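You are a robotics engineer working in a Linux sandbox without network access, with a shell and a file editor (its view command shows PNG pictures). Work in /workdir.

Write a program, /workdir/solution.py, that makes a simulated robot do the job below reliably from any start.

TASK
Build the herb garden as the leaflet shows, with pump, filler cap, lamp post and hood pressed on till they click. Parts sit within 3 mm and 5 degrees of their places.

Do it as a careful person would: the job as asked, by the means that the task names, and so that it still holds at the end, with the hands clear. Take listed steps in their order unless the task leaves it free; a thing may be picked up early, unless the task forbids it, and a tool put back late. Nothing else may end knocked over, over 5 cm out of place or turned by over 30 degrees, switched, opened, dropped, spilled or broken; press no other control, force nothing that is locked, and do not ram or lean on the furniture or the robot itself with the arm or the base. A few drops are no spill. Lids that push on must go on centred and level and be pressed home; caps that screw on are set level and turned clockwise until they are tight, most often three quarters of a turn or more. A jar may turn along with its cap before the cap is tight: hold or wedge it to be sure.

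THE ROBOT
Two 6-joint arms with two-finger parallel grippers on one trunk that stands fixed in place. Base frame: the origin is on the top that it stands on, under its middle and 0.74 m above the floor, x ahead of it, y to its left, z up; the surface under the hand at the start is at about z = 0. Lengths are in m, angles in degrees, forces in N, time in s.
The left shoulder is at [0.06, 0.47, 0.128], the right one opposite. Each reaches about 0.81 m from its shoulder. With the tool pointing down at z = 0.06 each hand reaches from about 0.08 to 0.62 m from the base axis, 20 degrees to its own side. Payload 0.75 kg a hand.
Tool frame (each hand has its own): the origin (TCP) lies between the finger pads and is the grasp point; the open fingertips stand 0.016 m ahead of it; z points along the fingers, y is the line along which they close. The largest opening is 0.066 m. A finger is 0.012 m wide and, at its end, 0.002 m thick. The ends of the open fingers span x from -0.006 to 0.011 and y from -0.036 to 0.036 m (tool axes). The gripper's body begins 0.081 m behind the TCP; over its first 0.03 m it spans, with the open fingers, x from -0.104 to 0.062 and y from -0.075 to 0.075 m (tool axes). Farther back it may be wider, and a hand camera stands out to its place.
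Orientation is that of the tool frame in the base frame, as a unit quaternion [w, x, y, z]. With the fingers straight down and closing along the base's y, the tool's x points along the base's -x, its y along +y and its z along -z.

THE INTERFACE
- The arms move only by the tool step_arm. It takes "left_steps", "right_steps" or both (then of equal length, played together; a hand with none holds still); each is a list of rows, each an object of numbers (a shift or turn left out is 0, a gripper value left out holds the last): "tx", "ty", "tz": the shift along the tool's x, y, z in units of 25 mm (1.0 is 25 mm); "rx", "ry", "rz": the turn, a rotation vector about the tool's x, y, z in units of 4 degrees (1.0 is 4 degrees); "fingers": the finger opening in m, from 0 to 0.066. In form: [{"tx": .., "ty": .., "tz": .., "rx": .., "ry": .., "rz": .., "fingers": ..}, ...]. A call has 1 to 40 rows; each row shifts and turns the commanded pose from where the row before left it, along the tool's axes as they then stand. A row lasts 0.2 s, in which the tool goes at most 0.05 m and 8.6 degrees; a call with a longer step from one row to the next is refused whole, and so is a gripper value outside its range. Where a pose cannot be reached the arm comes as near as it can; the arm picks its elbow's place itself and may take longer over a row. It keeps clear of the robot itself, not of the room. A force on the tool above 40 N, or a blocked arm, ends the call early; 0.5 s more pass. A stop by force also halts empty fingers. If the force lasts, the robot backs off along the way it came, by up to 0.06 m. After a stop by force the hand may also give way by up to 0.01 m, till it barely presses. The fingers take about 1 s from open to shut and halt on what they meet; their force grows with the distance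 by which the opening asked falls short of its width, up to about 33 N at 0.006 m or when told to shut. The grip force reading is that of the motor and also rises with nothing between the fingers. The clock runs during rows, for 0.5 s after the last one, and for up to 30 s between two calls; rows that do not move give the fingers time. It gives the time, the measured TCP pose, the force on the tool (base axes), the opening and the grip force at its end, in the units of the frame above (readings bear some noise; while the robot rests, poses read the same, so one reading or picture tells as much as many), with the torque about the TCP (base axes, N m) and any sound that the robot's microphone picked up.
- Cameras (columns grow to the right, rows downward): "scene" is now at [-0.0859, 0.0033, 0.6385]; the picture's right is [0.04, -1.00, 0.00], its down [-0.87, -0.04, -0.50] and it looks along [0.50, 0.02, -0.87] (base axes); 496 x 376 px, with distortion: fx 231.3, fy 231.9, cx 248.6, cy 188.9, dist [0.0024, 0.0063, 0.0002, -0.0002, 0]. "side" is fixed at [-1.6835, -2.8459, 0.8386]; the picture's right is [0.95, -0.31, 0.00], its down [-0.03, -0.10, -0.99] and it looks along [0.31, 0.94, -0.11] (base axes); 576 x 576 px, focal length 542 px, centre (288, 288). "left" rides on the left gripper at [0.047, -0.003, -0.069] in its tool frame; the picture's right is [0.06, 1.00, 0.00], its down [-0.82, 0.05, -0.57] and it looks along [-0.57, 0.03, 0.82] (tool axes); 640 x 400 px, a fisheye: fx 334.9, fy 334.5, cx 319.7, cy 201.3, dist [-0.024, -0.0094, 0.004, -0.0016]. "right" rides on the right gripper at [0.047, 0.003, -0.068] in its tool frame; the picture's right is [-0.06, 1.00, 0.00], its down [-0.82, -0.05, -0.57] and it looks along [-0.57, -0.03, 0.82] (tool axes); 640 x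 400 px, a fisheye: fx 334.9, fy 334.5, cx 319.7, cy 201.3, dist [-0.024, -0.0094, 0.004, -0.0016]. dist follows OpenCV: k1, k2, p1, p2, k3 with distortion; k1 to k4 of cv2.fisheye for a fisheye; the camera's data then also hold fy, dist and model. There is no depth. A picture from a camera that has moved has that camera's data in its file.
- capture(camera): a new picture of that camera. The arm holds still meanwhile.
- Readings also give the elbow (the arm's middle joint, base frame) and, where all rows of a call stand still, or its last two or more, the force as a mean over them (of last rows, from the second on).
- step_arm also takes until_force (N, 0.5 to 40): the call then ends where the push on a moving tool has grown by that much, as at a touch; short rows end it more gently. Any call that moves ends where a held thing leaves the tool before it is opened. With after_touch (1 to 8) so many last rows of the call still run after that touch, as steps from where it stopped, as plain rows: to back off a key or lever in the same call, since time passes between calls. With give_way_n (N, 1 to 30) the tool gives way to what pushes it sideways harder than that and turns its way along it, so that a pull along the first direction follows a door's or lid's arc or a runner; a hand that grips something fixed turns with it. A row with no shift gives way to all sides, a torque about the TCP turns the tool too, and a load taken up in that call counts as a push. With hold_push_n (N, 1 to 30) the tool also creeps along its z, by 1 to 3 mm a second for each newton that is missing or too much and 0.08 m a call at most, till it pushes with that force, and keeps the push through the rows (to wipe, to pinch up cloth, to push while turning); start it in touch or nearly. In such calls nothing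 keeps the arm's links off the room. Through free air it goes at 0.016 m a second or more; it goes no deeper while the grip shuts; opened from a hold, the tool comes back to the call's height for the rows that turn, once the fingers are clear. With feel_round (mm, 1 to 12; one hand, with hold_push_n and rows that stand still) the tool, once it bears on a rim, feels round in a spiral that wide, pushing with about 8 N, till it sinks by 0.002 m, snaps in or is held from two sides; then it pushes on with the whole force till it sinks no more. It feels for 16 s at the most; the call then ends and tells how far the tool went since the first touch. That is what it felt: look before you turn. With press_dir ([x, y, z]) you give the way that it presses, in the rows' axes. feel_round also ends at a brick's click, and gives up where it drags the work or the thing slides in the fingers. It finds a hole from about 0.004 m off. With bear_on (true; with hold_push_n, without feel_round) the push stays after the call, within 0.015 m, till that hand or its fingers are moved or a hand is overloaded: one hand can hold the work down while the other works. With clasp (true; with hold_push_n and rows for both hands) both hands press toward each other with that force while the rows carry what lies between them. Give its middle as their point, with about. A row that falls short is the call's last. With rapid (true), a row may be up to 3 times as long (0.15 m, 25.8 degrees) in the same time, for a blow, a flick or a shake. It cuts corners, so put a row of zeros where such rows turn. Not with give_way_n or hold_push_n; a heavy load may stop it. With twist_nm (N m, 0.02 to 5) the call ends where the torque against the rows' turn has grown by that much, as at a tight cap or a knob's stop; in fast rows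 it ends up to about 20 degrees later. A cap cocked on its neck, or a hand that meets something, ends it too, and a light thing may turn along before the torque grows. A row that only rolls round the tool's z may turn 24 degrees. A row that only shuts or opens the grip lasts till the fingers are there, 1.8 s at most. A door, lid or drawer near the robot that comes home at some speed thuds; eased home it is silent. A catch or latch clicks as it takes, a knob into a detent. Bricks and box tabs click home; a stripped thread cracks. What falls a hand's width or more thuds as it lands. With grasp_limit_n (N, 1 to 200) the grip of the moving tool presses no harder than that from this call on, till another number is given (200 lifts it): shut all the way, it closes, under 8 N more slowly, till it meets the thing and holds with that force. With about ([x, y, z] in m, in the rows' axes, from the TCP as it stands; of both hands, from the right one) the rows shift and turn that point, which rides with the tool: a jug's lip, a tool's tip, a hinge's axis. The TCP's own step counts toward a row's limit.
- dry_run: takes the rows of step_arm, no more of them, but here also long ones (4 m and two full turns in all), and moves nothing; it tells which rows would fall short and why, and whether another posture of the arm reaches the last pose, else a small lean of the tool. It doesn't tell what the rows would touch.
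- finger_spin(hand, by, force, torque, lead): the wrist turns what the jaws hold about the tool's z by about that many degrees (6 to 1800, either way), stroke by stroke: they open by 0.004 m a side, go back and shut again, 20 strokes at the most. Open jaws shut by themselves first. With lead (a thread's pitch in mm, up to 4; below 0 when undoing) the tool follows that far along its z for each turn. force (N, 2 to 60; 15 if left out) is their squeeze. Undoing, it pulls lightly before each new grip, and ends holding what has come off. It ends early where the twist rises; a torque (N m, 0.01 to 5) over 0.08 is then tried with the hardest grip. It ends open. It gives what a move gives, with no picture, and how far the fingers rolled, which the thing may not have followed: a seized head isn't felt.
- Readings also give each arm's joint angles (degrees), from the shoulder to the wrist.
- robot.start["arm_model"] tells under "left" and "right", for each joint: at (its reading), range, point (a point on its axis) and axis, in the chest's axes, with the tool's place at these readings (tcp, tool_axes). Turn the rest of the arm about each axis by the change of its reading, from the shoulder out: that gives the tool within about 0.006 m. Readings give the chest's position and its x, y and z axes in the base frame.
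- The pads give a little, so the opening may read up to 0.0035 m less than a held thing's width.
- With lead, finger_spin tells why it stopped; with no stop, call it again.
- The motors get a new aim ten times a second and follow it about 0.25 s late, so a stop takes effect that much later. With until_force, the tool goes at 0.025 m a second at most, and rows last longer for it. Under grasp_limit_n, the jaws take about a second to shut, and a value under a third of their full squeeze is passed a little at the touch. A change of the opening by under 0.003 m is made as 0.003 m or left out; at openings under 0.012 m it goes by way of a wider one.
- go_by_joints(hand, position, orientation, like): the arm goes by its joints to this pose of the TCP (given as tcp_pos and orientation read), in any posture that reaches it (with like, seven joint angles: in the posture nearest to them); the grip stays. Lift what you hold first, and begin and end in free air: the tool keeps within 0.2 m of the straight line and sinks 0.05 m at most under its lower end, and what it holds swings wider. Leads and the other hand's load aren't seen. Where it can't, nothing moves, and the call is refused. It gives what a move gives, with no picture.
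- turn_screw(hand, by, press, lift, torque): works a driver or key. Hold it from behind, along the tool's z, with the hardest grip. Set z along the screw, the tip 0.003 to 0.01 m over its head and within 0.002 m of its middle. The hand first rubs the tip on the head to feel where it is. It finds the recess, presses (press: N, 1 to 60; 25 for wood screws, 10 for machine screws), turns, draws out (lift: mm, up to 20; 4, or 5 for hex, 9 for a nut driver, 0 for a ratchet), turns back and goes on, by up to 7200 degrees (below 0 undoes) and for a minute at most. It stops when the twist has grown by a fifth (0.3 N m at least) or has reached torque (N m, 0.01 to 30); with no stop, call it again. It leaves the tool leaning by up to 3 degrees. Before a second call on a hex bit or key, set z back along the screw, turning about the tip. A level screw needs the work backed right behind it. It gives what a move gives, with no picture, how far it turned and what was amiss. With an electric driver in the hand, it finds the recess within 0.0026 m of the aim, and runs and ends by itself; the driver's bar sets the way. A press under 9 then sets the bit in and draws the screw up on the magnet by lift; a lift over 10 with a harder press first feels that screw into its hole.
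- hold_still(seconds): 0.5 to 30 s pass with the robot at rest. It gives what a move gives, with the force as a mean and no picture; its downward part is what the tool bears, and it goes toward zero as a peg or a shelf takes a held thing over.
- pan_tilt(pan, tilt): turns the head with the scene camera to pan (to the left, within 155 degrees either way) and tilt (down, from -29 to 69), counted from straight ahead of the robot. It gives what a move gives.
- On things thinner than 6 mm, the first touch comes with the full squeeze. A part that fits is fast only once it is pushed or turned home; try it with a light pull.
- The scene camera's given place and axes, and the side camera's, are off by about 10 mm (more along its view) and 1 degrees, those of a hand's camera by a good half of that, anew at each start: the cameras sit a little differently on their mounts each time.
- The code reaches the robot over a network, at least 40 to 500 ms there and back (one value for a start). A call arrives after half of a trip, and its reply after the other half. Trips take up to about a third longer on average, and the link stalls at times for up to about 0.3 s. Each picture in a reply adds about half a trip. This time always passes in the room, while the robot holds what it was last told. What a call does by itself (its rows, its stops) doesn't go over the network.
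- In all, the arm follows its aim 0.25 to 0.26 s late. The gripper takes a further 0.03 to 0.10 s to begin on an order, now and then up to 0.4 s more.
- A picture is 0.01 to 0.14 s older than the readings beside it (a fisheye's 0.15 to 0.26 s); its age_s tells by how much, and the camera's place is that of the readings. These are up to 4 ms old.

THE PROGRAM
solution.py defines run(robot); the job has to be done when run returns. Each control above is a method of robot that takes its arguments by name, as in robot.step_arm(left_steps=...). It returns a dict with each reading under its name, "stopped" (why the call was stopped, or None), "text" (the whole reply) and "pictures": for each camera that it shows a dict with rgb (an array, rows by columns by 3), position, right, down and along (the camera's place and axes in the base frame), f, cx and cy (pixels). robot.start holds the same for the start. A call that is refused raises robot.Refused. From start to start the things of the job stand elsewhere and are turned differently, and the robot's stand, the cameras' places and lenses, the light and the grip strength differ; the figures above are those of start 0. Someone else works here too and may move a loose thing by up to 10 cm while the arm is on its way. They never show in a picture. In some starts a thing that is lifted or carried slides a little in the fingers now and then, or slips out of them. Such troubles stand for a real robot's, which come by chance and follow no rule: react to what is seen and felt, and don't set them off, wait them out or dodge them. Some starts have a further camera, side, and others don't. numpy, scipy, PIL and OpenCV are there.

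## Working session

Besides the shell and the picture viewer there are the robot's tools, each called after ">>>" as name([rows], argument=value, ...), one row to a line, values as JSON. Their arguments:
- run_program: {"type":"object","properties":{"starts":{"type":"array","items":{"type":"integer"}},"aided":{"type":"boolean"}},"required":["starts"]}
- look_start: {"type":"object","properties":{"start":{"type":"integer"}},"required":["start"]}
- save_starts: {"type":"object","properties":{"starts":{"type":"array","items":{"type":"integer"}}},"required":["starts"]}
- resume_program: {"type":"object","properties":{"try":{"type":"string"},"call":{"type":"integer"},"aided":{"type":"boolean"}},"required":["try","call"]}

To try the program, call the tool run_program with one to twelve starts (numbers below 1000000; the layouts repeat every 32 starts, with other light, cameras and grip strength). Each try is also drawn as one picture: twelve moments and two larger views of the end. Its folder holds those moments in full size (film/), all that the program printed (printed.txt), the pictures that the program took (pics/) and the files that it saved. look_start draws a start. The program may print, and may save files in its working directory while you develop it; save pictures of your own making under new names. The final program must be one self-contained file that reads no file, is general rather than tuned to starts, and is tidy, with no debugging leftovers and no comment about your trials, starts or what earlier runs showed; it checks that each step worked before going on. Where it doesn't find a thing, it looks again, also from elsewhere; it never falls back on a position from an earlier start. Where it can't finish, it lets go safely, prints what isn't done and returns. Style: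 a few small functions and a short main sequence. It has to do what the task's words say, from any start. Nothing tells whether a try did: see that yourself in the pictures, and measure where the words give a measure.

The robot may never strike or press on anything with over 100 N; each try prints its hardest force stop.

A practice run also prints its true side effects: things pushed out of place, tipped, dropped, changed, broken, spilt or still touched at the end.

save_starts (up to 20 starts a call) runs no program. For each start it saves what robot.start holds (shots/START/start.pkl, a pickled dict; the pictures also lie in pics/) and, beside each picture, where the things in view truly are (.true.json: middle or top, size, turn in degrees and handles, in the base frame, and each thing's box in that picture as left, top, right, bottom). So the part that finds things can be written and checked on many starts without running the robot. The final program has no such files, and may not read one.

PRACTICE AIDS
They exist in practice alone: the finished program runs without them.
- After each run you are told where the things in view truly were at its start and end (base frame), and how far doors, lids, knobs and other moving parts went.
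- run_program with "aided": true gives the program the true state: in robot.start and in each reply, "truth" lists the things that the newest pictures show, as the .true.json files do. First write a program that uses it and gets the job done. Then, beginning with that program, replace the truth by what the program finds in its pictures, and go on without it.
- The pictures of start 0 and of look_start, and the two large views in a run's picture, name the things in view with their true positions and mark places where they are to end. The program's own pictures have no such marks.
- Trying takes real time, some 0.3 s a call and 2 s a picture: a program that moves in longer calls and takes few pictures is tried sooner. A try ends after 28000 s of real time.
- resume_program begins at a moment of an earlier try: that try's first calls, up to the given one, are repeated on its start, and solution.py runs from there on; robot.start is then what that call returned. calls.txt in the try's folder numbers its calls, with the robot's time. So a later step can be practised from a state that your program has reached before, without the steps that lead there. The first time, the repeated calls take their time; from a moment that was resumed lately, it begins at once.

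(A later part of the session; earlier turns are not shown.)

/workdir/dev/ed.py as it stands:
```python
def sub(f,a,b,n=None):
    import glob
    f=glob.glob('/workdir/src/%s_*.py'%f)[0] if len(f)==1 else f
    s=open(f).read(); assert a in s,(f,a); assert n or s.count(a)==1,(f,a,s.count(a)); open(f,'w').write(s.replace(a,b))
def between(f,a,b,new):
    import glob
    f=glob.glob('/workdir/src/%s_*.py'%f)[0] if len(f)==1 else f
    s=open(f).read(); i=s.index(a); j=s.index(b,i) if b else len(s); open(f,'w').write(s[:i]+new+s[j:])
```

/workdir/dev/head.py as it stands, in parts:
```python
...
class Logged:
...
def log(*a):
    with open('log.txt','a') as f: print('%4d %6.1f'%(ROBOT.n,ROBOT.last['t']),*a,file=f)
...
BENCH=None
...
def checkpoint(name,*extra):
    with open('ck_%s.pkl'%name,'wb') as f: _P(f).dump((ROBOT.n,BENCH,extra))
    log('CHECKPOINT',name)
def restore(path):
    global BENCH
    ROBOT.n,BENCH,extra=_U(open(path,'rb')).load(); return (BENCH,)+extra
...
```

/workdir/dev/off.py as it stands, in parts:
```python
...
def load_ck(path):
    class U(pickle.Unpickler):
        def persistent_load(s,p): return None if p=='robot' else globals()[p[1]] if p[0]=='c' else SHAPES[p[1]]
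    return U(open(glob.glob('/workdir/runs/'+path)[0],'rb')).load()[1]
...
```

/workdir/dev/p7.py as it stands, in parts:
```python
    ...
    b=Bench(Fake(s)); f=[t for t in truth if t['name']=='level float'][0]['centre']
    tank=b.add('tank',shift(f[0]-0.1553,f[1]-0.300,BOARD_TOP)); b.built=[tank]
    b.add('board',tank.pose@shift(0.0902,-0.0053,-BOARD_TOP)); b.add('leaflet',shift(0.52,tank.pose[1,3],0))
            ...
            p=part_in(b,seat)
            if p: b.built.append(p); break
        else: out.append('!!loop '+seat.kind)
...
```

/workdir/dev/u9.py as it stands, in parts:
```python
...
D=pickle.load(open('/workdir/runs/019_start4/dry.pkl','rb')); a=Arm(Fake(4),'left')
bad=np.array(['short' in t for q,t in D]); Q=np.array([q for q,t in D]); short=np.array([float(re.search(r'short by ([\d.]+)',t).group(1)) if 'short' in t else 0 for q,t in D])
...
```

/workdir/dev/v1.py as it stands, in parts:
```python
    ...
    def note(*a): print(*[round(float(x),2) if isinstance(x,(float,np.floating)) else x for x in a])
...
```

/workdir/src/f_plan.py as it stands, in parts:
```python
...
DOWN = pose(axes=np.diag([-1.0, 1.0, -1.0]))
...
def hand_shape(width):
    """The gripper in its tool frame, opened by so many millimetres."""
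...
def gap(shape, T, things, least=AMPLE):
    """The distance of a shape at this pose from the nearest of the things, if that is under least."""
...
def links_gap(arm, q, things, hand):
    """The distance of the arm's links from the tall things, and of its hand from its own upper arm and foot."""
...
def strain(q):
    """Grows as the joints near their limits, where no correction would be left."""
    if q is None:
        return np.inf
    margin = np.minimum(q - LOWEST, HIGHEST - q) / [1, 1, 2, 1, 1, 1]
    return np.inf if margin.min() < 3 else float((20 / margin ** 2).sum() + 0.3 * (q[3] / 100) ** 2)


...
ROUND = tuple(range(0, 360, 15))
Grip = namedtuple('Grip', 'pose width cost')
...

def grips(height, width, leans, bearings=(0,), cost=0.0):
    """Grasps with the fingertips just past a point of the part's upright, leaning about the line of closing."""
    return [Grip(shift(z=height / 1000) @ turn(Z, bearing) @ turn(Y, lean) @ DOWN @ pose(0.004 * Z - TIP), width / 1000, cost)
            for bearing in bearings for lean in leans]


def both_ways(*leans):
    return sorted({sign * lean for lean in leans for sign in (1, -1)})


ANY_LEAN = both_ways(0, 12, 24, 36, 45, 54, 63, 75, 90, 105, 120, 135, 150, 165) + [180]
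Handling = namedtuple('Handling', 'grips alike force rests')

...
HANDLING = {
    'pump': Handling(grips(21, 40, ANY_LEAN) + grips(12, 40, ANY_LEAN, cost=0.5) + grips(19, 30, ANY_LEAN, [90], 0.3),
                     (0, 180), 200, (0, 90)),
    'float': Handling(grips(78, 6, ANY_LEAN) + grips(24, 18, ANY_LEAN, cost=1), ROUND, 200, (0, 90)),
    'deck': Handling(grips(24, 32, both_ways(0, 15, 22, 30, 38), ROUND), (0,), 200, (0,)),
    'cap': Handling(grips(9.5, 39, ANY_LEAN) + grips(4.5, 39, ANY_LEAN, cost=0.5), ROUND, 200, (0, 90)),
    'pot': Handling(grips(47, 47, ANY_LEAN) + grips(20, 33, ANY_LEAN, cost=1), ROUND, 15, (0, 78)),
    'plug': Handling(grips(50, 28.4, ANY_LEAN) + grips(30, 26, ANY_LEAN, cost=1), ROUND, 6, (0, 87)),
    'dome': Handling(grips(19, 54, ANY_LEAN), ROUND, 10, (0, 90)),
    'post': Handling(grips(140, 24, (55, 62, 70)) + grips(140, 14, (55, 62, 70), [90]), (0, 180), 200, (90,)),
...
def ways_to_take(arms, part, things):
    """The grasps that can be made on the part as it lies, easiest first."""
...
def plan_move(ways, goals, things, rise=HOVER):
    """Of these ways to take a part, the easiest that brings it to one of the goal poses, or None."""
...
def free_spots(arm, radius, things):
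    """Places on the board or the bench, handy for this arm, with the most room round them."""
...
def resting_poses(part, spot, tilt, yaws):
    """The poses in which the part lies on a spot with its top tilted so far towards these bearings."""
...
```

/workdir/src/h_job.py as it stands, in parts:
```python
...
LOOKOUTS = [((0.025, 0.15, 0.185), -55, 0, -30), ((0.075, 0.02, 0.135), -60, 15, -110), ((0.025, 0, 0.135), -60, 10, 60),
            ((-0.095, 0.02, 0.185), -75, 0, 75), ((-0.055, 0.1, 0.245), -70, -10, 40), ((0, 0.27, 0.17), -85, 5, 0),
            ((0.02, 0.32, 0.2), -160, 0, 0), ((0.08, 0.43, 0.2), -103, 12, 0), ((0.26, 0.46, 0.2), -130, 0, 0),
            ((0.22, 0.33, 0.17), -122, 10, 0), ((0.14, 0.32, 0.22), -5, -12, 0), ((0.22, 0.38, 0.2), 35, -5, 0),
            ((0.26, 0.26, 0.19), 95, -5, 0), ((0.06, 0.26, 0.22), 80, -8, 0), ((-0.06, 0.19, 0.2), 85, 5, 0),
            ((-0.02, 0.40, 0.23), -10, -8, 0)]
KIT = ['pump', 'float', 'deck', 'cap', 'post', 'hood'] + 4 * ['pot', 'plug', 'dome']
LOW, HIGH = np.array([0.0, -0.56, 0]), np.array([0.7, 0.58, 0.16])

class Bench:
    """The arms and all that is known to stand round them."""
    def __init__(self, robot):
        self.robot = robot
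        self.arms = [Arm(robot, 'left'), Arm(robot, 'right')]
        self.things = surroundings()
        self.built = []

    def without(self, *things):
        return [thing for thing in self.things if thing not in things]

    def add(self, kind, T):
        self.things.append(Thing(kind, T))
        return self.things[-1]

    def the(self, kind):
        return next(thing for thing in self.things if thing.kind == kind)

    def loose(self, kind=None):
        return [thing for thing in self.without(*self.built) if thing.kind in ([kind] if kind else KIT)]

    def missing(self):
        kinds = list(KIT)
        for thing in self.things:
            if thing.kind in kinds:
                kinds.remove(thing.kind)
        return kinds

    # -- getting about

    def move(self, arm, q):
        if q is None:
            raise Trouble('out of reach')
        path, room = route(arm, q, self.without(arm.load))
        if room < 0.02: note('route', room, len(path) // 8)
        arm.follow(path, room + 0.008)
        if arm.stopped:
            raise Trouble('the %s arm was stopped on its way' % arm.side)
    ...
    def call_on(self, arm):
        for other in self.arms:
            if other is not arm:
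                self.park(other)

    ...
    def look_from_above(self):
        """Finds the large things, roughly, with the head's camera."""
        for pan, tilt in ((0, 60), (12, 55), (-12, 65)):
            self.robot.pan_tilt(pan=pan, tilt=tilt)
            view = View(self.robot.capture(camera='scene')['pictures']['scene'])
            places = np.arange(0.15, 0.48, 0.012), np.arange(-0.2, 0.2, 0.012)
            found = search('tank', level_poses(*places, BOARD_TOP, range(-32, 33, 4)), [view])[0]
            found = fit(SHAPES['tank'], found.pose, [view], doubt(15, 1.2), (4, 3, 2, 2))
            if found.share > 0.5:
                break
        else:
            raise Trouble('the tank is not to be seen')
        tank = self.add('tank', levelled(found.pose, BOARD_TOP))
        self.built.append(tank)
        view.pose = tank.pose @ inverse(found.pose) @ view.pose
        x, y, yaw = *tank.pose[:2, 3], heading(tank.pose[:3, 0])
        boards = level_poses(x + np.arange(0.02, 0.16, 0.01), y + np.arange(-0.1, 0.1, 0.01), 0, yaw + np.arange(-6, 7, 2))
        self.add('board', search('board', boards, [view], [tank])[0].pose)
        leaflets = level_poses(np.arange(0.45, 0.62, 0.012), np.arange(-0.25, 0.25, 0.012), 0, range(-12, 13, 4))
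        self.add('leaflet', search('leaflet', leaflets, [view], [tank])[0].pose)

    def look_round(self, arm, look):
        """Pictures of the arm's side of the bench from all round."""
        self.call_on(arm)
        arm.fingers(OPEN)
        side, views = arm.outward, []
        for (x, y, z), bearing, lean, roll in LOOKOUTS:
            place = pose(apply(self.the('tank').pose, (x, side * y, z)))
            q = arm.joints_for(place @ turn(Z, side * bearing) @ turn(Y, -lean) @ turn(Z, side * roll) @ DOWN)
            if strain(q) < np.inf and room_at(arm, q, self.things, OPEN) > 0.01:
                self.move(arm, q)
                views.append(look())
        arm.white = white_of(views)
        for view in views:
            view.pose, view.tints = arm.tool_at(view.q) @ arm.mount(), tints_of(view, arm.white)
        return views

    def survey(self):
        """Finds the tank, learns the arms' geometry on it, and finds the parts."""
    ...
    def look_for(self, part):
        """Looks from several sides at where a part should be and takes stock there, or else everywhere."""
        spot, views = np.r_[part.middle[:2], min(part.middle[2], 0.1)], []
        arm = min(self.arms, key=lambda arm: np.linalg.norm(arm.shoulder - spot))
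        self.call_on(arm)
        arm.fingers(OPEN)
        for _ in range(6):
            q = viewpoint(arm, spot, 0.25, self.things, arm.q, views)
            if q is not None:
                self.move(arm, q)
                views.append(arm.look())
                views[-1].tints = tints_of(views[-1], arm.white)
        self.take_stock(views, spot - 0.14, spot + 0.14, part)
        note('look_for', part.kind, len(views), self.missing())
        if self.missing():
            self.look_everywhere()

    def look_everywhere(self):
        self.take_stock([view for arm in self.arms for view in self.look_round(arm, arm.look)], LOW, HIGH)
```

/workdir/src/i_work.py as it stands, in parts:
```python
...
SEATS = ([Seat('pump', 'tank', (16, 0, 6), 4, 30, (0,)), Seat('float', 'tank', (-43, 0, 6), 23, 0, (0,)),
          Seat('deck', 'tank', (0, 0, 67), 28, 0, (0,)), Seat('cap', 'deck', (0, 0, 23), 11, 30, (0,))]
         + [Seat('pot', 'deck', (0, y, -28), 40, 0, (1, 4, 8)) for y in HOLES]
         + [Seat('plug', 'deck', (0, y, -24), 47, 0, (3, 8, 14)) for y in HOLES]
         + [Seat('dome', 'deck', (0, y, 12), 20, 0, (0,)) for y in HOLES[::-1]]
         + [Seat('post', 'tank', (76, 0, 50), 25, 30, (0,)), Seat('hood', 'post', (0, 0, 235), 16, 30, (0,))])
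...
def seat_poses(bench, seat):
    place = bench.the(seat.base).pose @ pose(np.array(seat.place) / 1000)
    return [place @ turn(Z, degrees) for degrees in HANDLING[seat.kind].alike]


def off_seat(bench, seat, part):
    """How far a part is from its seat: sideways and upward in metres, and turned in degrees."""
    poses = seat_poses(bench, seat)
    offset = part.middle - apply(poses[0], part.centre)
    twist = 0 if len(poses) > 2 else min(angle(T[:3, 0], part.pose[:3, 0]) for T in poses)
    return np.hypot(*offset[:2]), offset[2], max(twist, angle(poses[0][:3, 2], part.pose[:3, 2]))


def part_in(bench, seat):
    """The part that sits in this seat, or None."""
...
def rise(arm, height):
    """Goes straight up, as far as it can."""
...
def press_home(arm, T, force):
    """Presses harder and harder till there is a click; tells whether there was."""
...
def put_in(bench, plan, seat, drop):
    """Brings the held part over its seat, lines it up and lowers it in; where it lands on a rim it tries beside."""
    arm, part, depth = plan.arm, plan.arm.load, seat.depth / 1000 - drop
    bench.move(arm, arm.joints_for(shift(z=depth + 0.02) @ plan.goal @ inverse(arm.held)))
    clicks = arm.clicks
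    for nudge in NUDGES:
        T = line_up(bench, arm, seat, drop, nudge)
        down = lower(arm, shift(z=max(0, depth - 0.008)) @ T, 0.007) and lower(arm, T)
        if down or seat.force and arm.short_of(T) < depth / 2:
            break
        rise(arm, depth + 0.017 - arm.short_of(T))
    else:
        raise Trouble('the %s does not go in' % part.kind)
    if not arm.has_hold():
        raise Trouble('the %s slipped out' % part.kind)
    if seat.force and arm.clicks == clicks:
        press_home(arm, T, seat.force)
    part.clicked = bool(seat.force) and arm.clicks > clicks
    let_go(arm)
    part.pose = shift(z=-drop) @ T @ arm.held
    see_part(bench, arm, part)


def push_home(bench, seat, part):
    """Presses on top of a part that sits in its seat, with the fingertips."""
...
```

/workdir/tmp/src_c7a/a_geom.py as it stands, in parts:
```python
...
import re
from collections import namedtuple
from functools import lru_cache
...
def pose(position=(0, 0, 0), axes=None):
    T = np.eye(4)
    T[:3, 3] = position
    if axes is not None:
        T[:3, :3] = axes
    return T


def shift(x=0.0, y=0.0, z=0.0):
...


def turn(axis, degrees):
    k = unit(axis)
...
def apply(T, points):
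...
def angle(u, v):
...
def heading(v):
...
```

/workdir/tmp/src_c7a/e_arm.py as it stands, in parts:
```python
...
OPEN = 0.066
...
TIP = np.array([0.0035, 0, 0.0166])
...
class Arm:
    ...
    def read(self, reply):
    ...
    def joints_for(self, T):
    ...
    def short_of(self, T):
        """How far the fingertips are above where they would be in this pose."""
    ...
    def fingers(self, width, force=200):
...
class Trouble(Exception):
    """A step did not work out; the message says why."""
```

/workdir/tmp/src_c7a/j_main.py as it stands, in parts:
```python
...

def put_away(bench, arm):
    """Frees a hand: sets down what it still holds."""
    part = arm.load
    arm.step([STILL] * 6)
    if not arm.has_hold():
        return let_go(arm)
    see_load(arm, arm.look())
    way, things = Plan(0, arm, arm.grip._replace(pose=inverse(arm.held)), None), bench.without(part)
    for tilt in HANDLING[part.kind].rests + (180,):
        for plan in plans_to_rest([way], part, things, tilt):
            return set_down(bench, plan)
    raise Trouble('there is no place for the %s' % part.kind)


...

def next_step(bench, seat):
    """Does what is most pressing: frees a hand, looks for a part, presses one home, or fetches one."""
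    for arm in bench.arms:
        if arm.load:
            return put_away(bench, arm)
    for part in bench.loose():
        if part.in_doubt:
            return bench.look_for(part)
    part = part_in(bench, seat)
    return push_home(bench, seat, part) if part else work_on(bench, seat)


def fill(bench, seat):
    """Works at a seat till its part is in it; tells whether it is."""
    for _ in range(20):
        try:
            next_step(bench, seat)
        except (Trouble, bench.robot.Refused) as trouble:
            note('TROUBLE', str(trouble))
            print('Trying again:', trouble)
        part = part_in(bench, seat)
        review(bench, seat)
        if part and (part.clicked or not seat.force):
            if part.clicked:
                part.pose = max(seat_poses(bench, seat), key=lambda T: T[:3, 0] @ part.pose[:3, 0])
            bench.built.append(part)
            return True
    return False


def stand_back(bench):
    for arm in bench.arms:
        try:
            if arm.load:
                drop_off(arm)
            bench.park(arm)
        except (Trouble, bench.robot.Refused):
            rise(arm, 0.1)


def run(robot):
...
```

```bash
cd /workdir; grep -n -B12 -A8 "stopped on its way" runs/016_start53/log.txt | cut -c1-260; grep -n -B6 -A10 "did not come along" runs/016_start40/log.txt | cut -c1-220;  grep -n -B8 -A10 "did not come along" runs/016_start49/log.txt | cut -c1-220
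```

```text
74- 141  299.3 lower 0.0 [-0.39 -0.64 -2.39] [ 0.2  1.1 -0.2] None
75- 142  300.9 lower 8.8 [-0.46 -0.81  9.67] [ 0.6  0.8 -0.2] None
76- 143  302.4 lower 0.0 [ 0.39 -0.53  1.11] [0.3 0.7 1.9] None
77- 146  305.8 see deck 0.9 239 [ 0.48 -0.43  0.64]
78- 146  305.8 off seat deck 0.65 0.64 0.23 False
79- 146  305.8 CHECKPOINT s2
80- 146  305.8 ===== cap 0 drop 0.0 from [366.11 392.31  22.9 ] tilt 1.79 left 1.96 leans 1.79 0.21
81- 150  319.1 see cap 1.0 110 [-0.39  0.81  1.34]
82- 153  323.9 lower 11.02 [ 1.1  -0.23 11.38] [-0.1  0.2  1.7] None
83- 154  325.4 lower 0.0 [ 0.86 -0.49 -0.5 ] [-0.5  0.   1.5] None
84- 155  326.6 gripped 37.4 39.0 [ 0.67 -0.46 -0.87]
85- 157  331.6    >> step_arm {} heard: thud | stopped in row 7 (left hand): the held thing left the tool; the commanded pose is now the measured one
86: 157  331.6 TROUBLE the left arm was stopped on its way
87- 173  362.8 stock cap [405.99 350.04 133.54] 5 0.19 586 [-1.02  1.15 -1.09]
88- 173  362.8 stock pot [312.65 255.05  41.11] 5 0.73 574 [ 0.36 -0.66  0.79]
89- 173  362.8 stock pot [397.56 255.54  41.69] 5 0.75 537 [ 0.78 -0.3  -1.2 ]
90- 173  362.8 stock pot [294.63 478.04  17.41] 4 0.66 520 [ 0.54 -1.39  2.96]
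91- 173  362.8 stock plug [483.69 447.16  44.93] 5 0.78 457 [ 0.91 -0.39 -0.87]
92- 173  362.8 stock plug [480.94 218.91  45.14] 4 0.75 426 [ 0.14 -0.49  0.21]
93- 173  362.8 stock plug [480.9  336.83  44.33] 5 0.82 562 [ 0.27 -0.73  1.54]
94- 173  362.8 stock plug [477.74 276.78  45.45] 5 0.81 567 [ 0.37 -0.3   0.49]
21-  69  156.9 ===== rest pump from [471.68 210.21  31.87] tilt 88.88 left 1.21 tilt 90.0 [556.67 424.15  15.5 ] leans 1.69 0.0
22-  72  189.7 see pump 0.97 120 [ 0.54  0.42 -1.51]
23-  74  193.7 lower 9.55 [-0.14 -0.09 10.35] [0.1 0.6 1.6] None
24-  75  195.4 lower 0.0 [ 1.04 -0.82  1.11] [0.4 0.6 0.8] None
25-  78  199.5 gripped 39.1 40.0 [-0.29  0.27 -0.58]
26-  79  201.5    >> step_arm {} stopped in row 6 (left hand): the held thing left the tool; the commanded pose is now the measured one
27:  79  201.5 TROUBLE the pump did not come along
28-  95  230.0 stock float [398.63 307.6   60.48] 5 0.86 630 [ 0.86 -0.93  0.7 ]
29-  95  230.0 stock cap [481.26 290.93  23.53] 5 0.93 561 [ 0.54 -0.39  0.11]
30-  95  230.0 stock pot [364.36 214.04  41.26] 2 0.76 255 [ 1.22 -0.96  2.54]
31-  95  230.0 stock pump [471.54 210.66  68.87] 5 0.24 809 [ 0.89 -0.28 -6.51]
32-  95  230.0 stock plug [376.16 344.34  45.92] 4 0.76 458 [ 1.11 -0.83  1.45]
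33-  95  230.0 look_for pump 6 []
34-  95  230.0 ===== rest pump from [472.05 210.8   32.06] tilt 89.31 left 1.17 tilt 90.0 [556.16 408.64  15.5 ] leans 0.73 0.0
35-  98  242.8 see pump 0.93 120 [-0.33  0.48 -1.7 ]
36- 100  246.9 lower 10.27 [-0.33 -0.81 11.02] [0.7 0.2 1.2] None
37- 101  248.6 lower 0.0 [0.62 0.01 0.78] [ 0.4 -1.2  2.2] None
345- 512 1124.0 off seat dome 2.13 -1.6 1.26 False
346- 512 1124.0 CHECKPOINT s15
347- 512 1124.0 ===== post 0 drop 0.0 from [ 373.54 -264.23   29.54] tilt 89.82 right 2.71 leans 19.83 70.09
348- 515 1131.4 see post 0.98 195 [-3.09 -0.23 -1.84]
349- 517 1135.8 lower 11.21 [-0.6  -0.73 10.93] [0.3 0.7 1.1] None
350- 518 1137.6 lower 0.0 [-0.79 -0.46 -0.54] [ 0.4 -0.2  1.6] None
351- 519 1139.1 gripped 23.1 24.0 [-0.63 -0.44 -1.03]
352- 520 1141.1    >> step_arm {} stopped in row 7 (right hand): the held thing left the tool; the commanded pose is now the measured one
353: 520 1141.1 TROUBLE the post did not come along
354- 536 1172.2 stock hood [ 479.18 -391.18   29.55] 2 0.81 853 [0.23 0.5  0.32]
355- 536 1172.2 stock post [ 370.61 -265.57   68.87] 5 0.11 1764 [-0.3   0.22 -2.02]
356- 536 1172.2 look_for post 6 []
357- 536 1172.2 ===== post 0 drop 0.0 from [ 375.12 -265.67   29.91] tilt 89.77 right 4.27 leans 19.77 70.09
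358- 539 1184.4 see post 0.97 194 [-3.72 -0.3  -2.28]
359- 541 1188.9 lower 10.95 [-0.71 -0.23 10.96] [1.  0.  1.9] None
360- 542 1190.7 lower 0.0 [-0.48 -0.19 -0.16] [0.5 0.  1.3] None
361- 543 1192.2 gripped 23.1 24.0 [-0.64 -0.31 -0.41]
362- 546 1202.5 load post 0.94 177 [-2.6   0.05 -1.38  0.02  0.88 -0.16]
363- 546 1202.5 base tank 0.96 51 [ 1.83  0.97  0.08 -0.   -0.    0.03]
```

```bash
cd /workdir; python - <<'E'
exec(open('dev/ed.py').read())
sub('f','''def grips(height, width, leans, bearings=(0,), cost=0.0):
    """Grasps with the fingertips just past a point of the part's upright, leaning about the line of closing."""
    return [Grip(shift(z=height / 1000) @ turn(Z, bearing) @ turn(Y, lean) @ DOWN @ pose(0.004 * Z - TIP), width / 1000, cost)
            for bearing in bearings for lean in leans]
''','''def grips(height, width, leans, bearings=(0,), cost=0.0, rolls=(0,)):
    """Grasps with the fingertips just past a point of the part's upright, leaning about the line of closing."""
    return [Grip(shift(z=height / 1000) @ turn(Z, bearing) @ turn(Y, lean) @ DOWN @ turn(Z, roll) @ pose(0.004 * Z - TIP),
                 width / 1000, cost) for bearing in bearings for lean in leans for roll in rolls]
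''')
sub('f','''grips(30, 26, ANY_LEAN, cost=1), ROUND, 6, (0, 87)),''','''grips(30, 26, ANY_LEAN, cost=1)
                     + grips(29, 58, [90], cost=1.5, rolls=(90, -90)), ROUND, 6, (0, 87)),''')
E
cat > dev/w1.py <<'E'
exec(open('/workdir/dev/off.py').read())
for run in sys.argv[1:]:
    b=load_ck(run+'/ck_s15.pkl'); old=load_ck(run+'/ck_s11.pkl')
    for t,o in zip(b.built,old.built): t.pose=o.pose
    for t in b.things: t.tried=[]
    p=b.the('post'); things=b.without(p)
    ways=ways_to_take(b.arms,p,things); plan=plan_move(ways,seat_poses(b,SEATS[16]),things,0.045)
    arm=plan.arm; print(run,arm.side,plan.cost,len(ways))
    for spot in free_spots(arm,0.06,things):
        goals=resting_poses(p,spot,90,np.add(ROUND,heading(arm.shoulder-spot)))
        g2=[T for T in goals if gap(p.shape,shift(z=0.01)@T,things)>0.008]
        print(spot,len(goals),len(g2),g2 and (plan_move([plan],g2,things) or [None])[0], max(gap(p.shape,shift(z=0.01)@T,things) for T in goals))
E
python dev/w1.py 016_start53 016_start49 016_start36; python dev/p7.py 0
```

```text
016_start53 right 2.458385871064912 3
[ 0.59 -0.41  0.  ] 48 28 6.419072378163845 0.010500000000000002
[ 0.27 -0.29  0.02] 48 18 7.066839424772217 0.01050000000003104
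[ 0.59 -0.35  0.  ] 48 16 6.422200830043531 0.010500000000000002
016_start49 right 2.716764051441298 3
[ 0.6  -0.47  0.  ] 48 20 5.82463773029381 0.010500000000000002
016_start36 right 2.943286941003459 3
[ 0.59 -0.46  0.  ] 48 28 6.052908810215401 0.010500000000000002
[ 0.59 -0.4   0.  ] 48 20 6.052309683545601 0.010500000000000002
[ 0.45 -0.31  0.02] 48 12 6.058779741190628 0.010500000000046562
0 [] 24s rest-pump(90>90) rest-pump(90>0) r12/5 r12/4 r12/4 rest-pot(180>78) pot cost 5.2 plug cost 5.1 plug cost 4.1 !!the plug cannot be reached
```

```bash
cd /workdir; cat > dev/w2.py <<'E'
src=open('/workdir/dev/p7.py').read()
head,tail=src.split("HOODS=")
exec(head)
_wo=work_on
def work_on(b,seat):
    try: return _wo(b,seat)
    except Trouble:
        for p in b.loose(seat.kind):
            print(p.middle,p.pose[:3,2]); things=b.without(p)
            ways=ways_to_take(b.arms,p,things); print(len(ways),[(round(w.cost,1),w.grip.width) for w in ways[:10]])
            arm=b.arms[0]
            for g in HANDLING[p.kind].grips[-2:]:
                for d in ROUND:
                    T=p.pose@turn(Z,d)@g.pose
                    if T[2,2]<-0.5:
                        q=arm.joints_for(T); h=hand_shape(66)
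                        print(d,T[:3,2],q,strain(q),q is not None and (links_gap(arm,q,things,h),min((gap(h,T,[t]),t.kind) for t in things)))
        raise
exec("HOODS="+tail)
E
python dev/w2.py 0
```

```text
[0.19 0.46 0.01] [0.27 0.96 0.07]
0 []
45 [ 0.69 -0.15 -0.71] None inf False
60 [ 0.5  -0.08 -0.86] None inf False
75 [ 0.27 -0.01 -0.96] None inf False
90 [ 0.02  0.07 -1.  ] None inf False
105 [-0.23  0.14 -0.96] None inf False
120 [-0.46  0.2  -0.86] None inf False
135 [-0.67  0.24 -0.71] None inf False
45 [ 0.69 -0.15 -0.71] None inf False
60 [ 0.5  -0.08 -0.86] None inf False
75 [ 0.27 -0.01 -0.96] None inf False
90 [ 0.02  0.07 -1.  ] [-10.07 -29.54 159.64   5.23  49.6    2.55] 1.1690195015392315 (np.float64(-0.008440766106078093), (np.float64(-0.0034711746636809926), 'fixed'))
105 [-0.23  0.14 -0.96] [-11.63 -14.94 151.06   5.84  58.72   0.16] 0.29549396003547795 (np.float64(0.00632389341291098), (np.float64(-0.0009167765068702205), 'board'))
120 [-0.46  0.2  -0.86] [-12.19  -1.46 142.87   5.77  68.49  -0.81] 0.1423191000499097 (np.float64(0.005862762348719117), (np.float64(-0.0012464062711061569), 'board'))
135 [-0.67  0.24 -0.71] [-12.29  11.25 135.24   5.56  78.44  -1.32] 0.0967367442137131 (np.float64(0.005833041808240125), (np.float64(-0.005271673865119774), 'board'))
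0 [] 23s rest-pump(90>90) rest-pump(90>0) r12/5 r12/4 r12/4 rest-pot(180>78) pot cost 5.2 plug cost 5.1 plug cost 4.1 !!the plug cannot be reached
```

```bash
cd /workdir; cat > dev/w3.py <<'E'
exec(open('/workdir/dev/u9.py').read().split("for name,P in")[0])
print(len(D),bad.sum())
P=hand_shape(40).skin
W=(np.einsum('nij,kj->nki',T[:,:3,:3],P)+T[:,None,:3,3])*1000+[0,0,128]; r=np.hypot(W[...,0],W[...,1])
d=np.maximum(r-112,W[...,2]-80); k=d.argmin(1); dm=d.min(1)
for i in np.argsort(dm):
    if (-25<dm[i]<8) and (bad[i]==(dm[i]>0)): print('BAD ' if bad[i] else 'good',round(dm[i]),'skin',P[k[i]]*1000,'r %.0f z %.0f'%(r[i,k[i]],W[i,k[i],2]),'az %.0f'%heading(W[i,k[i]]),'tcp r %.0f z %.0f'%(1000*np.hypot(*T[i,:2,3]),1000*T[i,2,3]+128),'%.0f'%(short[i]*1000))
tip=P[:,2]>0
print('tips',np.sort(r[~bad][:,tip].min(1))[:20])
print(D[int(np.flatnonzero(bad)[0])][1])
E
python dev/w3.py; sed -n '/^def /,$p' runs/019_start4/solution.py | tail -40
```

```text
1172 131
good -14 skin [ 36.  75. -98.] r 98 z 64 az 5 tcp r 219 z 20 0
good -9 skin [-4.32 25.33  8.83] r 103 z 70 az -76 tcp r 129 z 70 0
good -8 skin [ 36.  75. -81.] r 104 z 72 az -105 tcp r 212 z 40 0
good -6 skin [  8.5 -22.   16.6] r 106 z 13 az -59 tcp r 128 z 20 0
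good -5 skin [  8.5 -22.   16.6] r 107 z 68 az -75 tcp r 134 z 70 0
good -5 skin [  8.5 -22.   16.6] r 107 z 9 az -60 tcp r 132 z 20 0
good -4 skin [  36.   75. -115.] r 107 z 76 az -93 tcp r 213 z 40 0
good -4 skin [ 62.  18. -62.] r 100 z 76 az -1 tcp r 179 z 40 0
good -4 skin [ 29. -62. -58.] r 101 z 76 az -74 tcp r 165 z 40 0
good -3 skin [ 36.  75. -98.] r 103 z 77 az -107 tcp r 226 z 70 0
good -3 skin [ 29.  62. -58.] r 100 z 77 az 14 tcp r 180 z 40 0
good -2 skin [ 14.75 -32.    -6.7 ] r 109 z 78 az -70 tcp r 144 z 70 0
good -2 skin [ 8.5 22.  16.6] r 110 z 36 az -88 tcp r 136 z 40 0
good -2 skin [  8.5 -22.   16.6] r 110 z 14 az -97 tcp r 131 z 20 0
good -1 skin [ -7.47 -52.   -44.  ] r 111 z 76 az -53 tcp r 154 z 40 0
good -1 skin [-29. -62. -58.] r 111 z 74 az -20 tcp r 182 z 20 0
good -1 skin [  8.5 -22.   16.6] r 111 z 65 az -86 tcp r 131 z 70 0
good -1 skin [ 8.5 22.  16.6] r 111 z 67 az -4 tcp r 139 z 70 0
good -1 skin [-23.7 -52.  -44. ] r 104 z 79 az -78 tcp r 167 z 70 0
good -1 skin [ -9.67  62.   -58.  ] r 111 z 77 az -81 tcp r 161 z 26 0
good -1 skin [ -9.67  62.   -58.  ] r 111 z 77 az -82 tcp r 162 z 27 0
good 0 skin [  8.5 -20.   16.6] r 112 z 15 az -113 tcp r 130 z 20 0
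good 0 skin [-113.  -22. -140.] r 112 z 72 az -60 tcp r 232 z 70 0
good 0 skin [ -9.67  62.   -58.  ] r 111 z 80 az -29 tcp r 168 z 20 0
good 0 skin [ 10.58 -25.33   8.83] r 112 z 73 az 2 tcp r 140 z 78 0
good 0 skin [ 25. -52. -44.] r 110 z 80 az -52 tcp r 151 z 70 0
BAD  0 skin [-18.4  42.  -30. ] r 112 z 75 az -110 tcp r 137 z 40 11
BAD  0 skin [ 8.5 22.  16.6] r 112 z 34 az -54 tcp r 140 z 40 4
BAD  1 skin [-18.4 -42.  -30. ] r 113 z 77 az -38 tcp r 141 z 40 10
BAD  1 skin [-9.95 32.   -6.7 ] r 113 z 80 az -16 tcp r 145 z 70 6
BAD  1 skin [ 13.12  42.   -30.  ] r 113 z 81 az -41 tcp r 155 z 70 5
BAD  3 skin [-18.4 -42.  -30. ] r 115 z 73 az -18 tcp r 158 z 40 5
BAD  3 skin [  8.5 -22.   16.6] r 115 z 65 az -40 tcp r 142 z 70 4
BAD  3 skin [-108.5  -22.  -117. ] r 115 z 77 az -89 tcp r 264 z 20 3
BAD  4 skin [ 29. -62. -58.] r 116 z 73 az -149 tcp r 153 z 20 14
BAD  6 skin [-29. -62. -58.] r 110 z 86 az -132 tcp r 190 z 70 18
BAD  6 skin [-12. -75. -81.] r 118 z 69 az -60 tcp r 194 z 40 3
tips [64.94 65.67 67.85 68.83 69.03 69.38 70.55 70.62 71.14 71.15 71.98 73.07 74.41 75.3  75.62 76.56 76.8  77.23 77.86 78.59]
left hand would fall short: row 8 (row 8: the arm would meet the robot's body; short by 0.006 m and 4.0 degrees; no clear posture reaches the last pose from here; it does with the tool turned by [9.0, 6.0, 10.0] degrees about the base axes)
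def truth_of(name): return [t for t in ROBOT.truth if t['name']==name]
def note(*a): log(*[round(float(x),2) if isinstance(x,(float,np.floating)) else (x[:60] if isinstance(x,str) else x) for x in a])
KINDS={'level float':'float','pot deck':'deck','net pot':'pot','seed plug':'plug','seedling dome':'dome','water pump':'pump','filler cap':'cap','lamp post':'post','lamp hood':'hood'}
HALF={'float':44,'deck':17,'pot':25.5,'plug':29,'dome':20,'pump':23,'cap':7,'post':125,'hood':11}
def true_pose(t):
    k=KINDS[t['name']]
    T=pose(t['centre'])@turn(Z,t['yaw'])@turn(X,t['tilt'])
    if k in('pump','deck'): T=T@turn(Z,90)
    return k,T@shift(z=-HALF[k]/1000)
def aided_bench(robot):
    global ROBOT,BENCH
    ROBOT=Logged(robot); BENCH=b=Bench(ROBOT)
    f=truth_of('level float')[0]['centre']
    b.tank=b.add('tank',shift(f[0]-0.1553,f[1]-0.300,BOARD_TOP))
    b.board=b.add('board',b.tank.pose@shift(0.0902,-0.0053,-BOARD_TOP)); b.add('leaflet',shift(0.52,b.tank.pose[1,3],0))
    for t in ROBOT.truth: b.add(*true_pose(t))
    b.add('post',shift(0.2195,b.tank.pose[1,3]-0.275,0.028)@turn(Y,90))
    return b
def say_truth(part,label=''):
    c=[(np.linalg.norm(np.array(t['centre'])-part.middle),t) for t in ROBOT.truth if KINDS.get(t['name'])==part.kind]
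    if c:
        t=min(c,key=lambda x:x[0])[1]; log('   truth',label,part.kind,'rel tank',(np.array(t['centre'])-BENCH.tank.pose[:3,3])*1000,'foot',(t['foot_top_z'][0]-BOARD_TOP)*1000,'yaw',t['yaw'],'tilt',t['tilt'],'belief-truth',(apply(part.pose,[0,0,HALF[part.kind]/1000])-t['centre'])*1000)
def miss(arm,T): return (apply(arm.tool,TIP)-apply(T,TIP))*1000
def run(robot):
    global ROBOT,BENCH,AMPLE
    ROBOT=Logged(robot); BENCH=b=Bench(ROBOT); ROBOT.cap=5000; a=b.arms[0]; b.park(a); a.fingers(0.04)
    q0=np.array([-40,-15,100,0,90,0.]); a.follow([q0]); rng=np.random.default_rng(int(1000*abs(robot.start['right_tcp_pos'][0]))); out=[]
    def ask(q):
        r=robot.dry_run(left_steps=rows_along(list(np.linspace(a.aim,q,9))))['text']; out.append((q,r)); return r
    for q in pickle.load(open('/workdir/tmp/Q.pkl','rb')): log(q,ask(q)[:170])
    fixed=[t for t in b.things if t.kind=='fixed']; t0=time.time()
    while len(out)<1200 and time.time()-t0<420:
        r,f=rng.uniform(0.09,0.3),rng.uniform(-130,10)
        T=pose(a.shoulder*[1,1,0])@turn(Z,f)@shift(r,0,rng.choice([0.02,0.04,0.07,0.12,0.2]))@turn(Z,rng.uniform(0,360))@turn(Y,rng.uniform(-60,60))@turn(X,rng.normal()*10)@DOWN
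        q=a.joints_for(T)
        if q is None or not -0.004<room_at(a,q,fixed[1:],0.04): continue
        if rng.random()>0.25 and r>0.22: continue
        try: ask(q)
        except robot.Refused as e: pass
    pickle.dump(out,open('dry.pkl','wb'))
```

```bash
cd /workdir; python - <<'E'
exec(open('dev/ed.py').read())
between('f','def grips(','def both_ways','''def grips(height, width, leans, bearings=(0,), cost=0.0, rolls=(0,), past=4):
    """Grasps with the fingertips just past a point of the part's upright, leaning about the line of closing."""
    return [Grip(shift(z=height / 1000) @ turn(Z, bearing) @ turn(Y, lean) @ DOWN @ turn(Z, roll) @ pose(past / 1000 * Z - TIP),
                 width / 1000, cost) for bearing in bearings for lean in leans for roll in rolls]


''')
sub('f','''grips(30, 26, ANY_LEAN, cost=1)
                     + grips(29, 58, [90], cost=1.5, rolls=(90, -90)), ROUND, 6, (0, 87)),''','''grips(30, 26, ANY_LEAN, cost=1) + END_TO_END, ROUND, 6, (0, 87)),''')
sub('f','''Handling = namedtuple(''','''END_TO_END = [grip for past in (4, -1, -5.5) for grip in grips(29, 58, [90], [0], 2 - past / 5, (90, -90), past)]
Handling = namedtuple(''')
E
python dev/w2.py 0
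```

```text
0 [] 34s rest-pump(90>90) rest-pump(90>0) r12/5 r12/4 r12/4 rest-pot(180>78) pot cost 5.2 plug cost 5.1 plug cost 4.1 rest-plug(86>87) r12/6
```

```bash
cd /workdir; cat runs/016_*/log.txt runs/017*/log.txt | awk '$3=="base"{print $4,$5,$6}' | sort -k1,1 -k2,2n | awk '{a[$1]=a[$1]" "$2"/"$3} END{for(k in a) print k, substr(a[k],1,500)}'; echo; for r in 32 40; do grep -n -B3 -A9 "not where it was" runs/016_start$r/log.txt | head -16 | cut -c1-170; done; grep -h "off seat" runs/016_*/log.txt | awk '{print $5,$6,$7,$8}' | sort | awk '{a[$1]=a[$1]" "$2"/"$4} END{for(k in a) print k, a[k]}' | cut -c1-500
```

```text
tank  0.0/0 0.0/0 0.0/0 0.0/0 0.0/0 0.0/0 0.0/0 0.0/0 0.0/0 0.0/0 0.26/111 0.36/61 0.36/69 0.4/65 0.41/83 0.42/65 0.42/66 0.43/79 0.44/68 0.46/82 0.47/80 0.48/69 0.5/78 0.51/79 0.62/148 0.62/154 0.63/132 0.67/213 0.69/168 0.7/161 0.71/258 0.71/63 0.73/165 0.76/157 0.78/156 0.78/55 0.78/83 0.8/66 0.82/98 0.89/352 0.89/356 0.9/268 0.9/337 0.9/339 0.91/337 0.91/57 0.92/367 0.92/379 0.92/62 0.93/310 0.93/314 0.93/331 0.94/62 0.95/315 0.96/51 1.0/24 1.0/30 1.0/55
deck  0.46/110 0.46/13 0.51/67 0.57/77 0.58/106 0.59/75 0.64/33 0.67/6 0.69/32 0.69/61 0.69/71 0.69/99 0.7/66 0.7/69 0.71/34 0.72/102 0.72/105 0.72/32 0.72/54 0.73/66 0.73/77 0.73/83 0.74/105 0.74/34 0.74/73 0.74/80 0.75/122 0.75/67 0.76/148 0.76/33 0.76/34 0.76/42 0.76/74 0.77/124 0.77/39 0.77/48 0.77/56 0.77/62 0.77/69 0.78/49 0.78/68 0.79/126 0.79/72 0.79/73 0.79/77 0.8/105 0.8/71 0.81/105 0.81/118 0.81/120 0.81/36 0.82/117 0.82/57 0.82/66 0.82/67 0.82/73 0.82/74 0.83/100 0.83/109 0.83/47 0.83/54 
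post  0.0/0 0.0/0

250- 399  786.0 CHECKPOINT s9
251- 399  786.0 ===== rest plug from [182.28 466.09  22.73] tilt 107.12 left 3.2 tilt 87.0 [474.85 380.13  28.14] leans 21.65 3.0
252- 401  794.9 see plug 0.38 117 [ 0.63 -0.2   0.33]
253: 401  794.9 TROUBLE the plug is not where it was
254- 414  817.5 stock plug [182.28 466.09  22.73] 5 0.55 453 [0.5  1.45 0.36]
255- 414  817.5 look_for plug 6 ['plug']
256- 479  952.6 stock hood [ 336.88 -360.96   29.25] 5 0.82 1850 [-0.02 -0.02  0.03]
257- 479  952.6 stock dome [ 459.99 -203.08   35.91] 5 0.88 710 [ 0.39 -0.01  0.49]
258- 479  952.6 stock dome [ 296.09 -203.43   36.49] 5 0.9 705 [ 0.2  -0.02 -0.02]
259- 479  952.6 stock dome [ 377.85 -203.42   35.18] 5 0.87 757 [ 0.34 -0.1   0.92]
260- 479  952.6 stock dome [ 213.99 -203.62   35.97] 5 0.88 672 [0.31 0.1  0.04]
261- 479  952.6 stock plug [182.78 467.54  23.09] 5 0.64 405 [-0.94 -0.18 -0.51]
262- 479  952.6 stock post [ 336.98 -268.49   29.69] 5 0.76 1856 [ 0.35 -0.04  0.14]
263- 479  952.6 ===== rest plug from [181.84 467.36  22.58] tilt 110.79 left 3.35 tilt 87.0 [474.85 380.13  28.14] leans 25.56 3.0
264- 483  984.6 see plug 0.32 117 [ 1.55 -2.65  0.78]
265: 483  984.6 TROUBLE the plug is not where it was
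149- 251  540.7 CHECKPOINT s4
150- 251  540.7 ===== pot -56 drop 0.0 from [228.31 227.32  43.51] tilt 15.98 left 2.59 leans 7.85 11.96
151- 253  548.0 see pot 0.38 119 [-0.73  0.74 -0.16]
152: 253  548.0 TROUBLE the pot is not where it was
153- 266  580.1 stock pot [309.16 307.59  40.4 ] 4 0.83 532 [ 1.19 -0.36  1.56]
154- 266  580.1 stock pot [228.31 227.32  43.51] 5 0.74 574 [-2.12 -1.43 -2.1 ]
155- 266  580.1 stock plug [143.57 353.85  12.66] 4 0.68 330 [0.52 0.51 0.39]
156- 266  580.1 stock plug [138.64 232.63  11.67] 5 0.72 419 [1.01 1.43 1.08]
157- 266  580.1 look_for pot 6 []
158- 266  580.1 ===== pot -56 drop 0.0 from [226.18 225.89  41.41] tilt 1.44 left 2.41 leans 10.91 11.96
159- 270  595.5 see pot 0.82 96 [-1.93 -1.03 -0.14]
160- 272  599.5 lower 10.38 [-0.41 -0.59 10.44] [0.  0.2 2. ] None
161- 273  601.2 lower 0.0 [ 0.17  0.17 -0.02] [-0.2 -0.5  1.3] None
--
268- 431  936.4 ===== plug 56 drop 0.01 from [143.94 354.36  14.48] tilt 86.28 left 4.09 leans 50.89 36.02
269- 432  941.0 route 0.01 2
cap  0.35/0.39 0.43/3.85 0.48/2.02 0.71/1.74 0.79/1.11 0.84/0.29
pump  0.04/0.51 0.21/1.45 0.96/1.39 1.1/4.14 1.63/1.27 2.32/0.34
pot  0.28/0.44 0.28/3.63 0.31/0.6 0.61/0.98 0.68/0.47 0.68/2.63 0.7/0.81 0.75/0.52 0.79/0.15 0.8/0.13 0.91/0.19 0.94/0.26 0.98/0.59 1.02/0.51 1.06/3.84 1.07/0.86 1.16/2.92 1.18/0.55 1.19/0.12 1.35/0.36 1.36/0.97 1.53/0.38 1.58/0.6 1.75/0.17
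deck  0.47/0.17 0.62/0.15 0.64/0.2 0.65/0.23 1.15/0.09 1.93/0.07
dome  0.22/0.36 0.23/0.28 0.41/0.9 0.72/0.25 0.73/0.44 0.73/0.28 0.76/0.18 0.77/0.41 0.79/0.23 0.92/1.58 1.15/0.63 1.3/0.26 1.33/0.22 1.44/0.99 1.94/0.29 2.13/1.26
post  0.0/0.0 0.0/0.0 4.35/3.18 4.48/2.09 4.53/3.54 4.9/3.73 5.12/3.63 5.19/3.81 5.32/3.81 5.37/3.89 5.51/4.02 5.52/4.09 5.53/4.07 5.53/4.02 5.56/4.12 5.58/4.19 5.61/4.33 5.63/4.28 5.63/4.27 5.66/4.38 5.67/4.36 5.71/4.35
plug  0.34/0.58 0.47/0.86 0.65/0.46 0.69/0.89 0.89/0.92 1.03/0.69 1.05/1.35 1.1/0.46 1.25/0.58 1.31/0.77 1.35/1.43 1.48/1.76 1.51/0.26 1.55/0.91 1.56/2.76 1.75/1.36 1.81/0.26 1.91/1.01 2.13/2.03 3.23/1.08 3.25/1.38
float  0.38/0.23 0.42/0.24 0.78/0.21 0.88/0.2 0.97/0.3 1.06/0.31
```

```bash
cd /workdir; python - <<'E'
exec(open('dev/ed.py').read())
between('j','def next_step','def stand_back','''def next_step(bench, seat):
    """Does what is most pressing: frees a hand, looks for a part, fetches one, presses it home or ticks it off."""
    for arm in bench.arms:
        if arm.load:
            return put_away(bench, arm)
    for part in bench.loose():
        if part.in_doubt:
            return bench.look_for(part)
    part = part_in(bench, seat)
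    review(bench, seat)
    if part is None:
        return work_on(bench, seat)
    if seat.force and not part.clicked:
        return push_home(bench, seat, part)
    if part.clicked:
        part.pose = max(seat_poses(bench, seat), key=lambda T: T[:3, 0] @ part.pose[:3, 0])
    bench.built[part] = seat
    return None


def open_seats(bench):
    return [seat for seat in SEATS if seat not in bench.built.values()]


def build(bench):
    """Fills the seats in their order, and gives up at one that takes too many steps."""
    steps = Counter()
    while open_seats(bench) and max(steps.values(), default=0) < MOST_STEPS:
        seat = open_seats(bench)[0]
        steps[seat] += 1
        try:
            next_step(bench, seat)
        except (Trouble, bench.robot.Refused) as trouble:
            note('TROUBLE', str(trouble))
            print('Trying again:', trouble)
            if any(arm.stopped for arm in bench.arms):
                bench.doubt_domes()


''')
between('j','def run(robot)',None,'''def run(robot):
    bench = Bench(robot)
    try:
        bench.survey()
        build(bench)
    except Exception as trouble:
        print('Stopped:', trouble)
    stand_back(bench)
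    left = [seat.kind for seat in open_seats(bench)]
    print('Not done: ' + ', '.join(left) if left else 'The herb garden is built.')
''')
sub('j','''def put_away(''','''MOST_STEPS = 20


def put_away(''')
sub('j','''the job

MOST''','''the job

MOST''')
sub('a','from collections import namedtuple','from collections import Counter, namedtuple')
sub('h','''        self.built = []
''','''        self.built = {}
        self.sweeps = 0
''')
sub('h','''        self.built.append(tank)
''','''        self.built[tank] = None
''')
sub('h','''    # -- getting about
''','''    def doubt_domes(self):
        """The domes stand loosely, so they need another look after a knock or a fall."""
        for part in list(self.built):
            if part.kind == 'dome':
                del self.built[part]
                part.in_doubt = True

    # -- getting about
''')
sub('h','''        """Pictures of the arm's side of the bench from all round."""
        self.call_on(arm)
        arm.fingers(OPEN)
        side, views = arm.outward, []
        for (x, y, z), bearing, lean, roll in LOOKOUTS:
            place = pose(apply(self.the('tank').pose, (x, side * y, z)))
''','''        """Pictures of the arm's side of the bench from all round, at each sweep from a little elsewhere."""
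        self.call_on(arm)
        arm.fingers(OPEN)
        side, views, aside = arm.outward, [], turn(Z, 140 * self.sweeps)[:3, 0] * 0.04 * (self.sweeps > 0)
        for (x, y, z), bearing, lean, roll in LOOKOUTS:
            place = pose(apply(self.the('tank').pose, aside + (x, side * y, z)))
''')
sub('h','''        if self.missing():
            self.look_everywhere()

    def look_everywhere(self):
''','''        if part.kind in self.missing() and part not in self.things:
            self.look_everywhere()

    def look_everywhere(self):
        if self.sweeps == MOST_SWEEPS:
            raise Trouble('not to be found: ' + ', '.join(self.missing()))
        self.sweeps += 1
''')
sub('h','''LOW, HIGH = ''','''MOST_SWEEPS = 5
LOW, HIGH = ''')
sub('i','''        press_home(arm, T, seat.force)
    part.clicked = bool(seat.force) and arm.clicks > clicks
''','''        press_home(arm, T, seat.force)
    part.clicked = bool(seat.force) and arm.clicks > clicks
    if seat.force and not part.clicked and arm.short_of(T) < -0.006:
        rise(arm, depth + 0.025)
        raise Trouble('the %s has missed its seat' % part.kind)
''')
E
cat > dev/x5.py <<'E'
def review(b,seat):
    for p in b.loose(seat.kind):
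        o=off_seat(b,seat,p)
        if o[0]<0.03: note('off seat',p.kind,o[0]*1000,o[1]*1000,o[2],p.clicked)
def say_parts(b):
    for p in b.loose(): log('   part',p.kind,p.middle*1000,'tilt %.0f'%angle(p.pose[:3,2],Z),'yaw %.0f'%heading(p.pose[:3,0]))
    log('MISSING',b.missing())
_next_step=next_step
def next_step(b,seat):
    _next_step(b,seat)
    if seat not in open_seats(b): checkpoint('s%d'%SEATS.index(seat))
def go(b):
    try:
        build(b); log('GAVE UP '+open_seats(b)[0].kind if open_seats(b) else 'DONE')
    except Exception: log(traceback.format_exc())
    ROBOT.cap+=60
    try: stand_back(b)
    except Exception: log(traceback.format_exc())
    log('cpu %.0f'%time.process_time())
def fresh(robot):
    global ROBOT,BENCH
    ROBOT=Logged(robot); BENCH=b=Bench(ROBOT)
    try: b.survey()
    except Exception: return log(traceback.format_exc())
    say_parts(b); checkpoint('s-1'); go(b)
def resumed(robot,run,i):
    global ROBOT,BENCH
    ROBOT=Logged(robot); b,=restore('/workdir/runs/%s/ck_s%d.pkl'%(run,i))
    for a in b.arms: a.read(robot.start)
    ROBOT.cap=ROBOT.n+45*(17-i)+60
    go(b)
run=fresh
E
sed -i 's/b.built=\[tank\]/b.built={tank:None}/; s/b.built.append(p)/b.built[p]=seat/' dev/p7.py; grep -n "built" src/*.py dev/v1.py | grep -v '"""' | cut -c1-170
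```

```text
src/h_job.py:24:        self.built = {}
src/h_job.py:38:        return [thing for thing in self.without(*self.built) if thing.kind in ([kind] if kind else KIT)]
src/h_job.py:49:        for part in list(self.built):
src/h_job.py:51:                del self.built[part]
src/h_job.py:90:        self.built[tank] = None
src/h_job.py:131:        found = fit_part('board', board.pose, views, self.built, (10, 10, 1), (0.05, 0.05, 1), (12, 8, 5, 3))
src/i_work.py:71:        for thing in bench.built:
src/j_main.py:47:    bench.built[part] = seat
src/j_main.py:52:    return [seat for seat in SEATS if seat not in bench.built.values()]
src/j_main.py:89:    print('Not done: ' + ', '.join(left) if left else 'The herb garden is built.')
dev/v1.py:14:        b.built.append(b.the('tank'))
```

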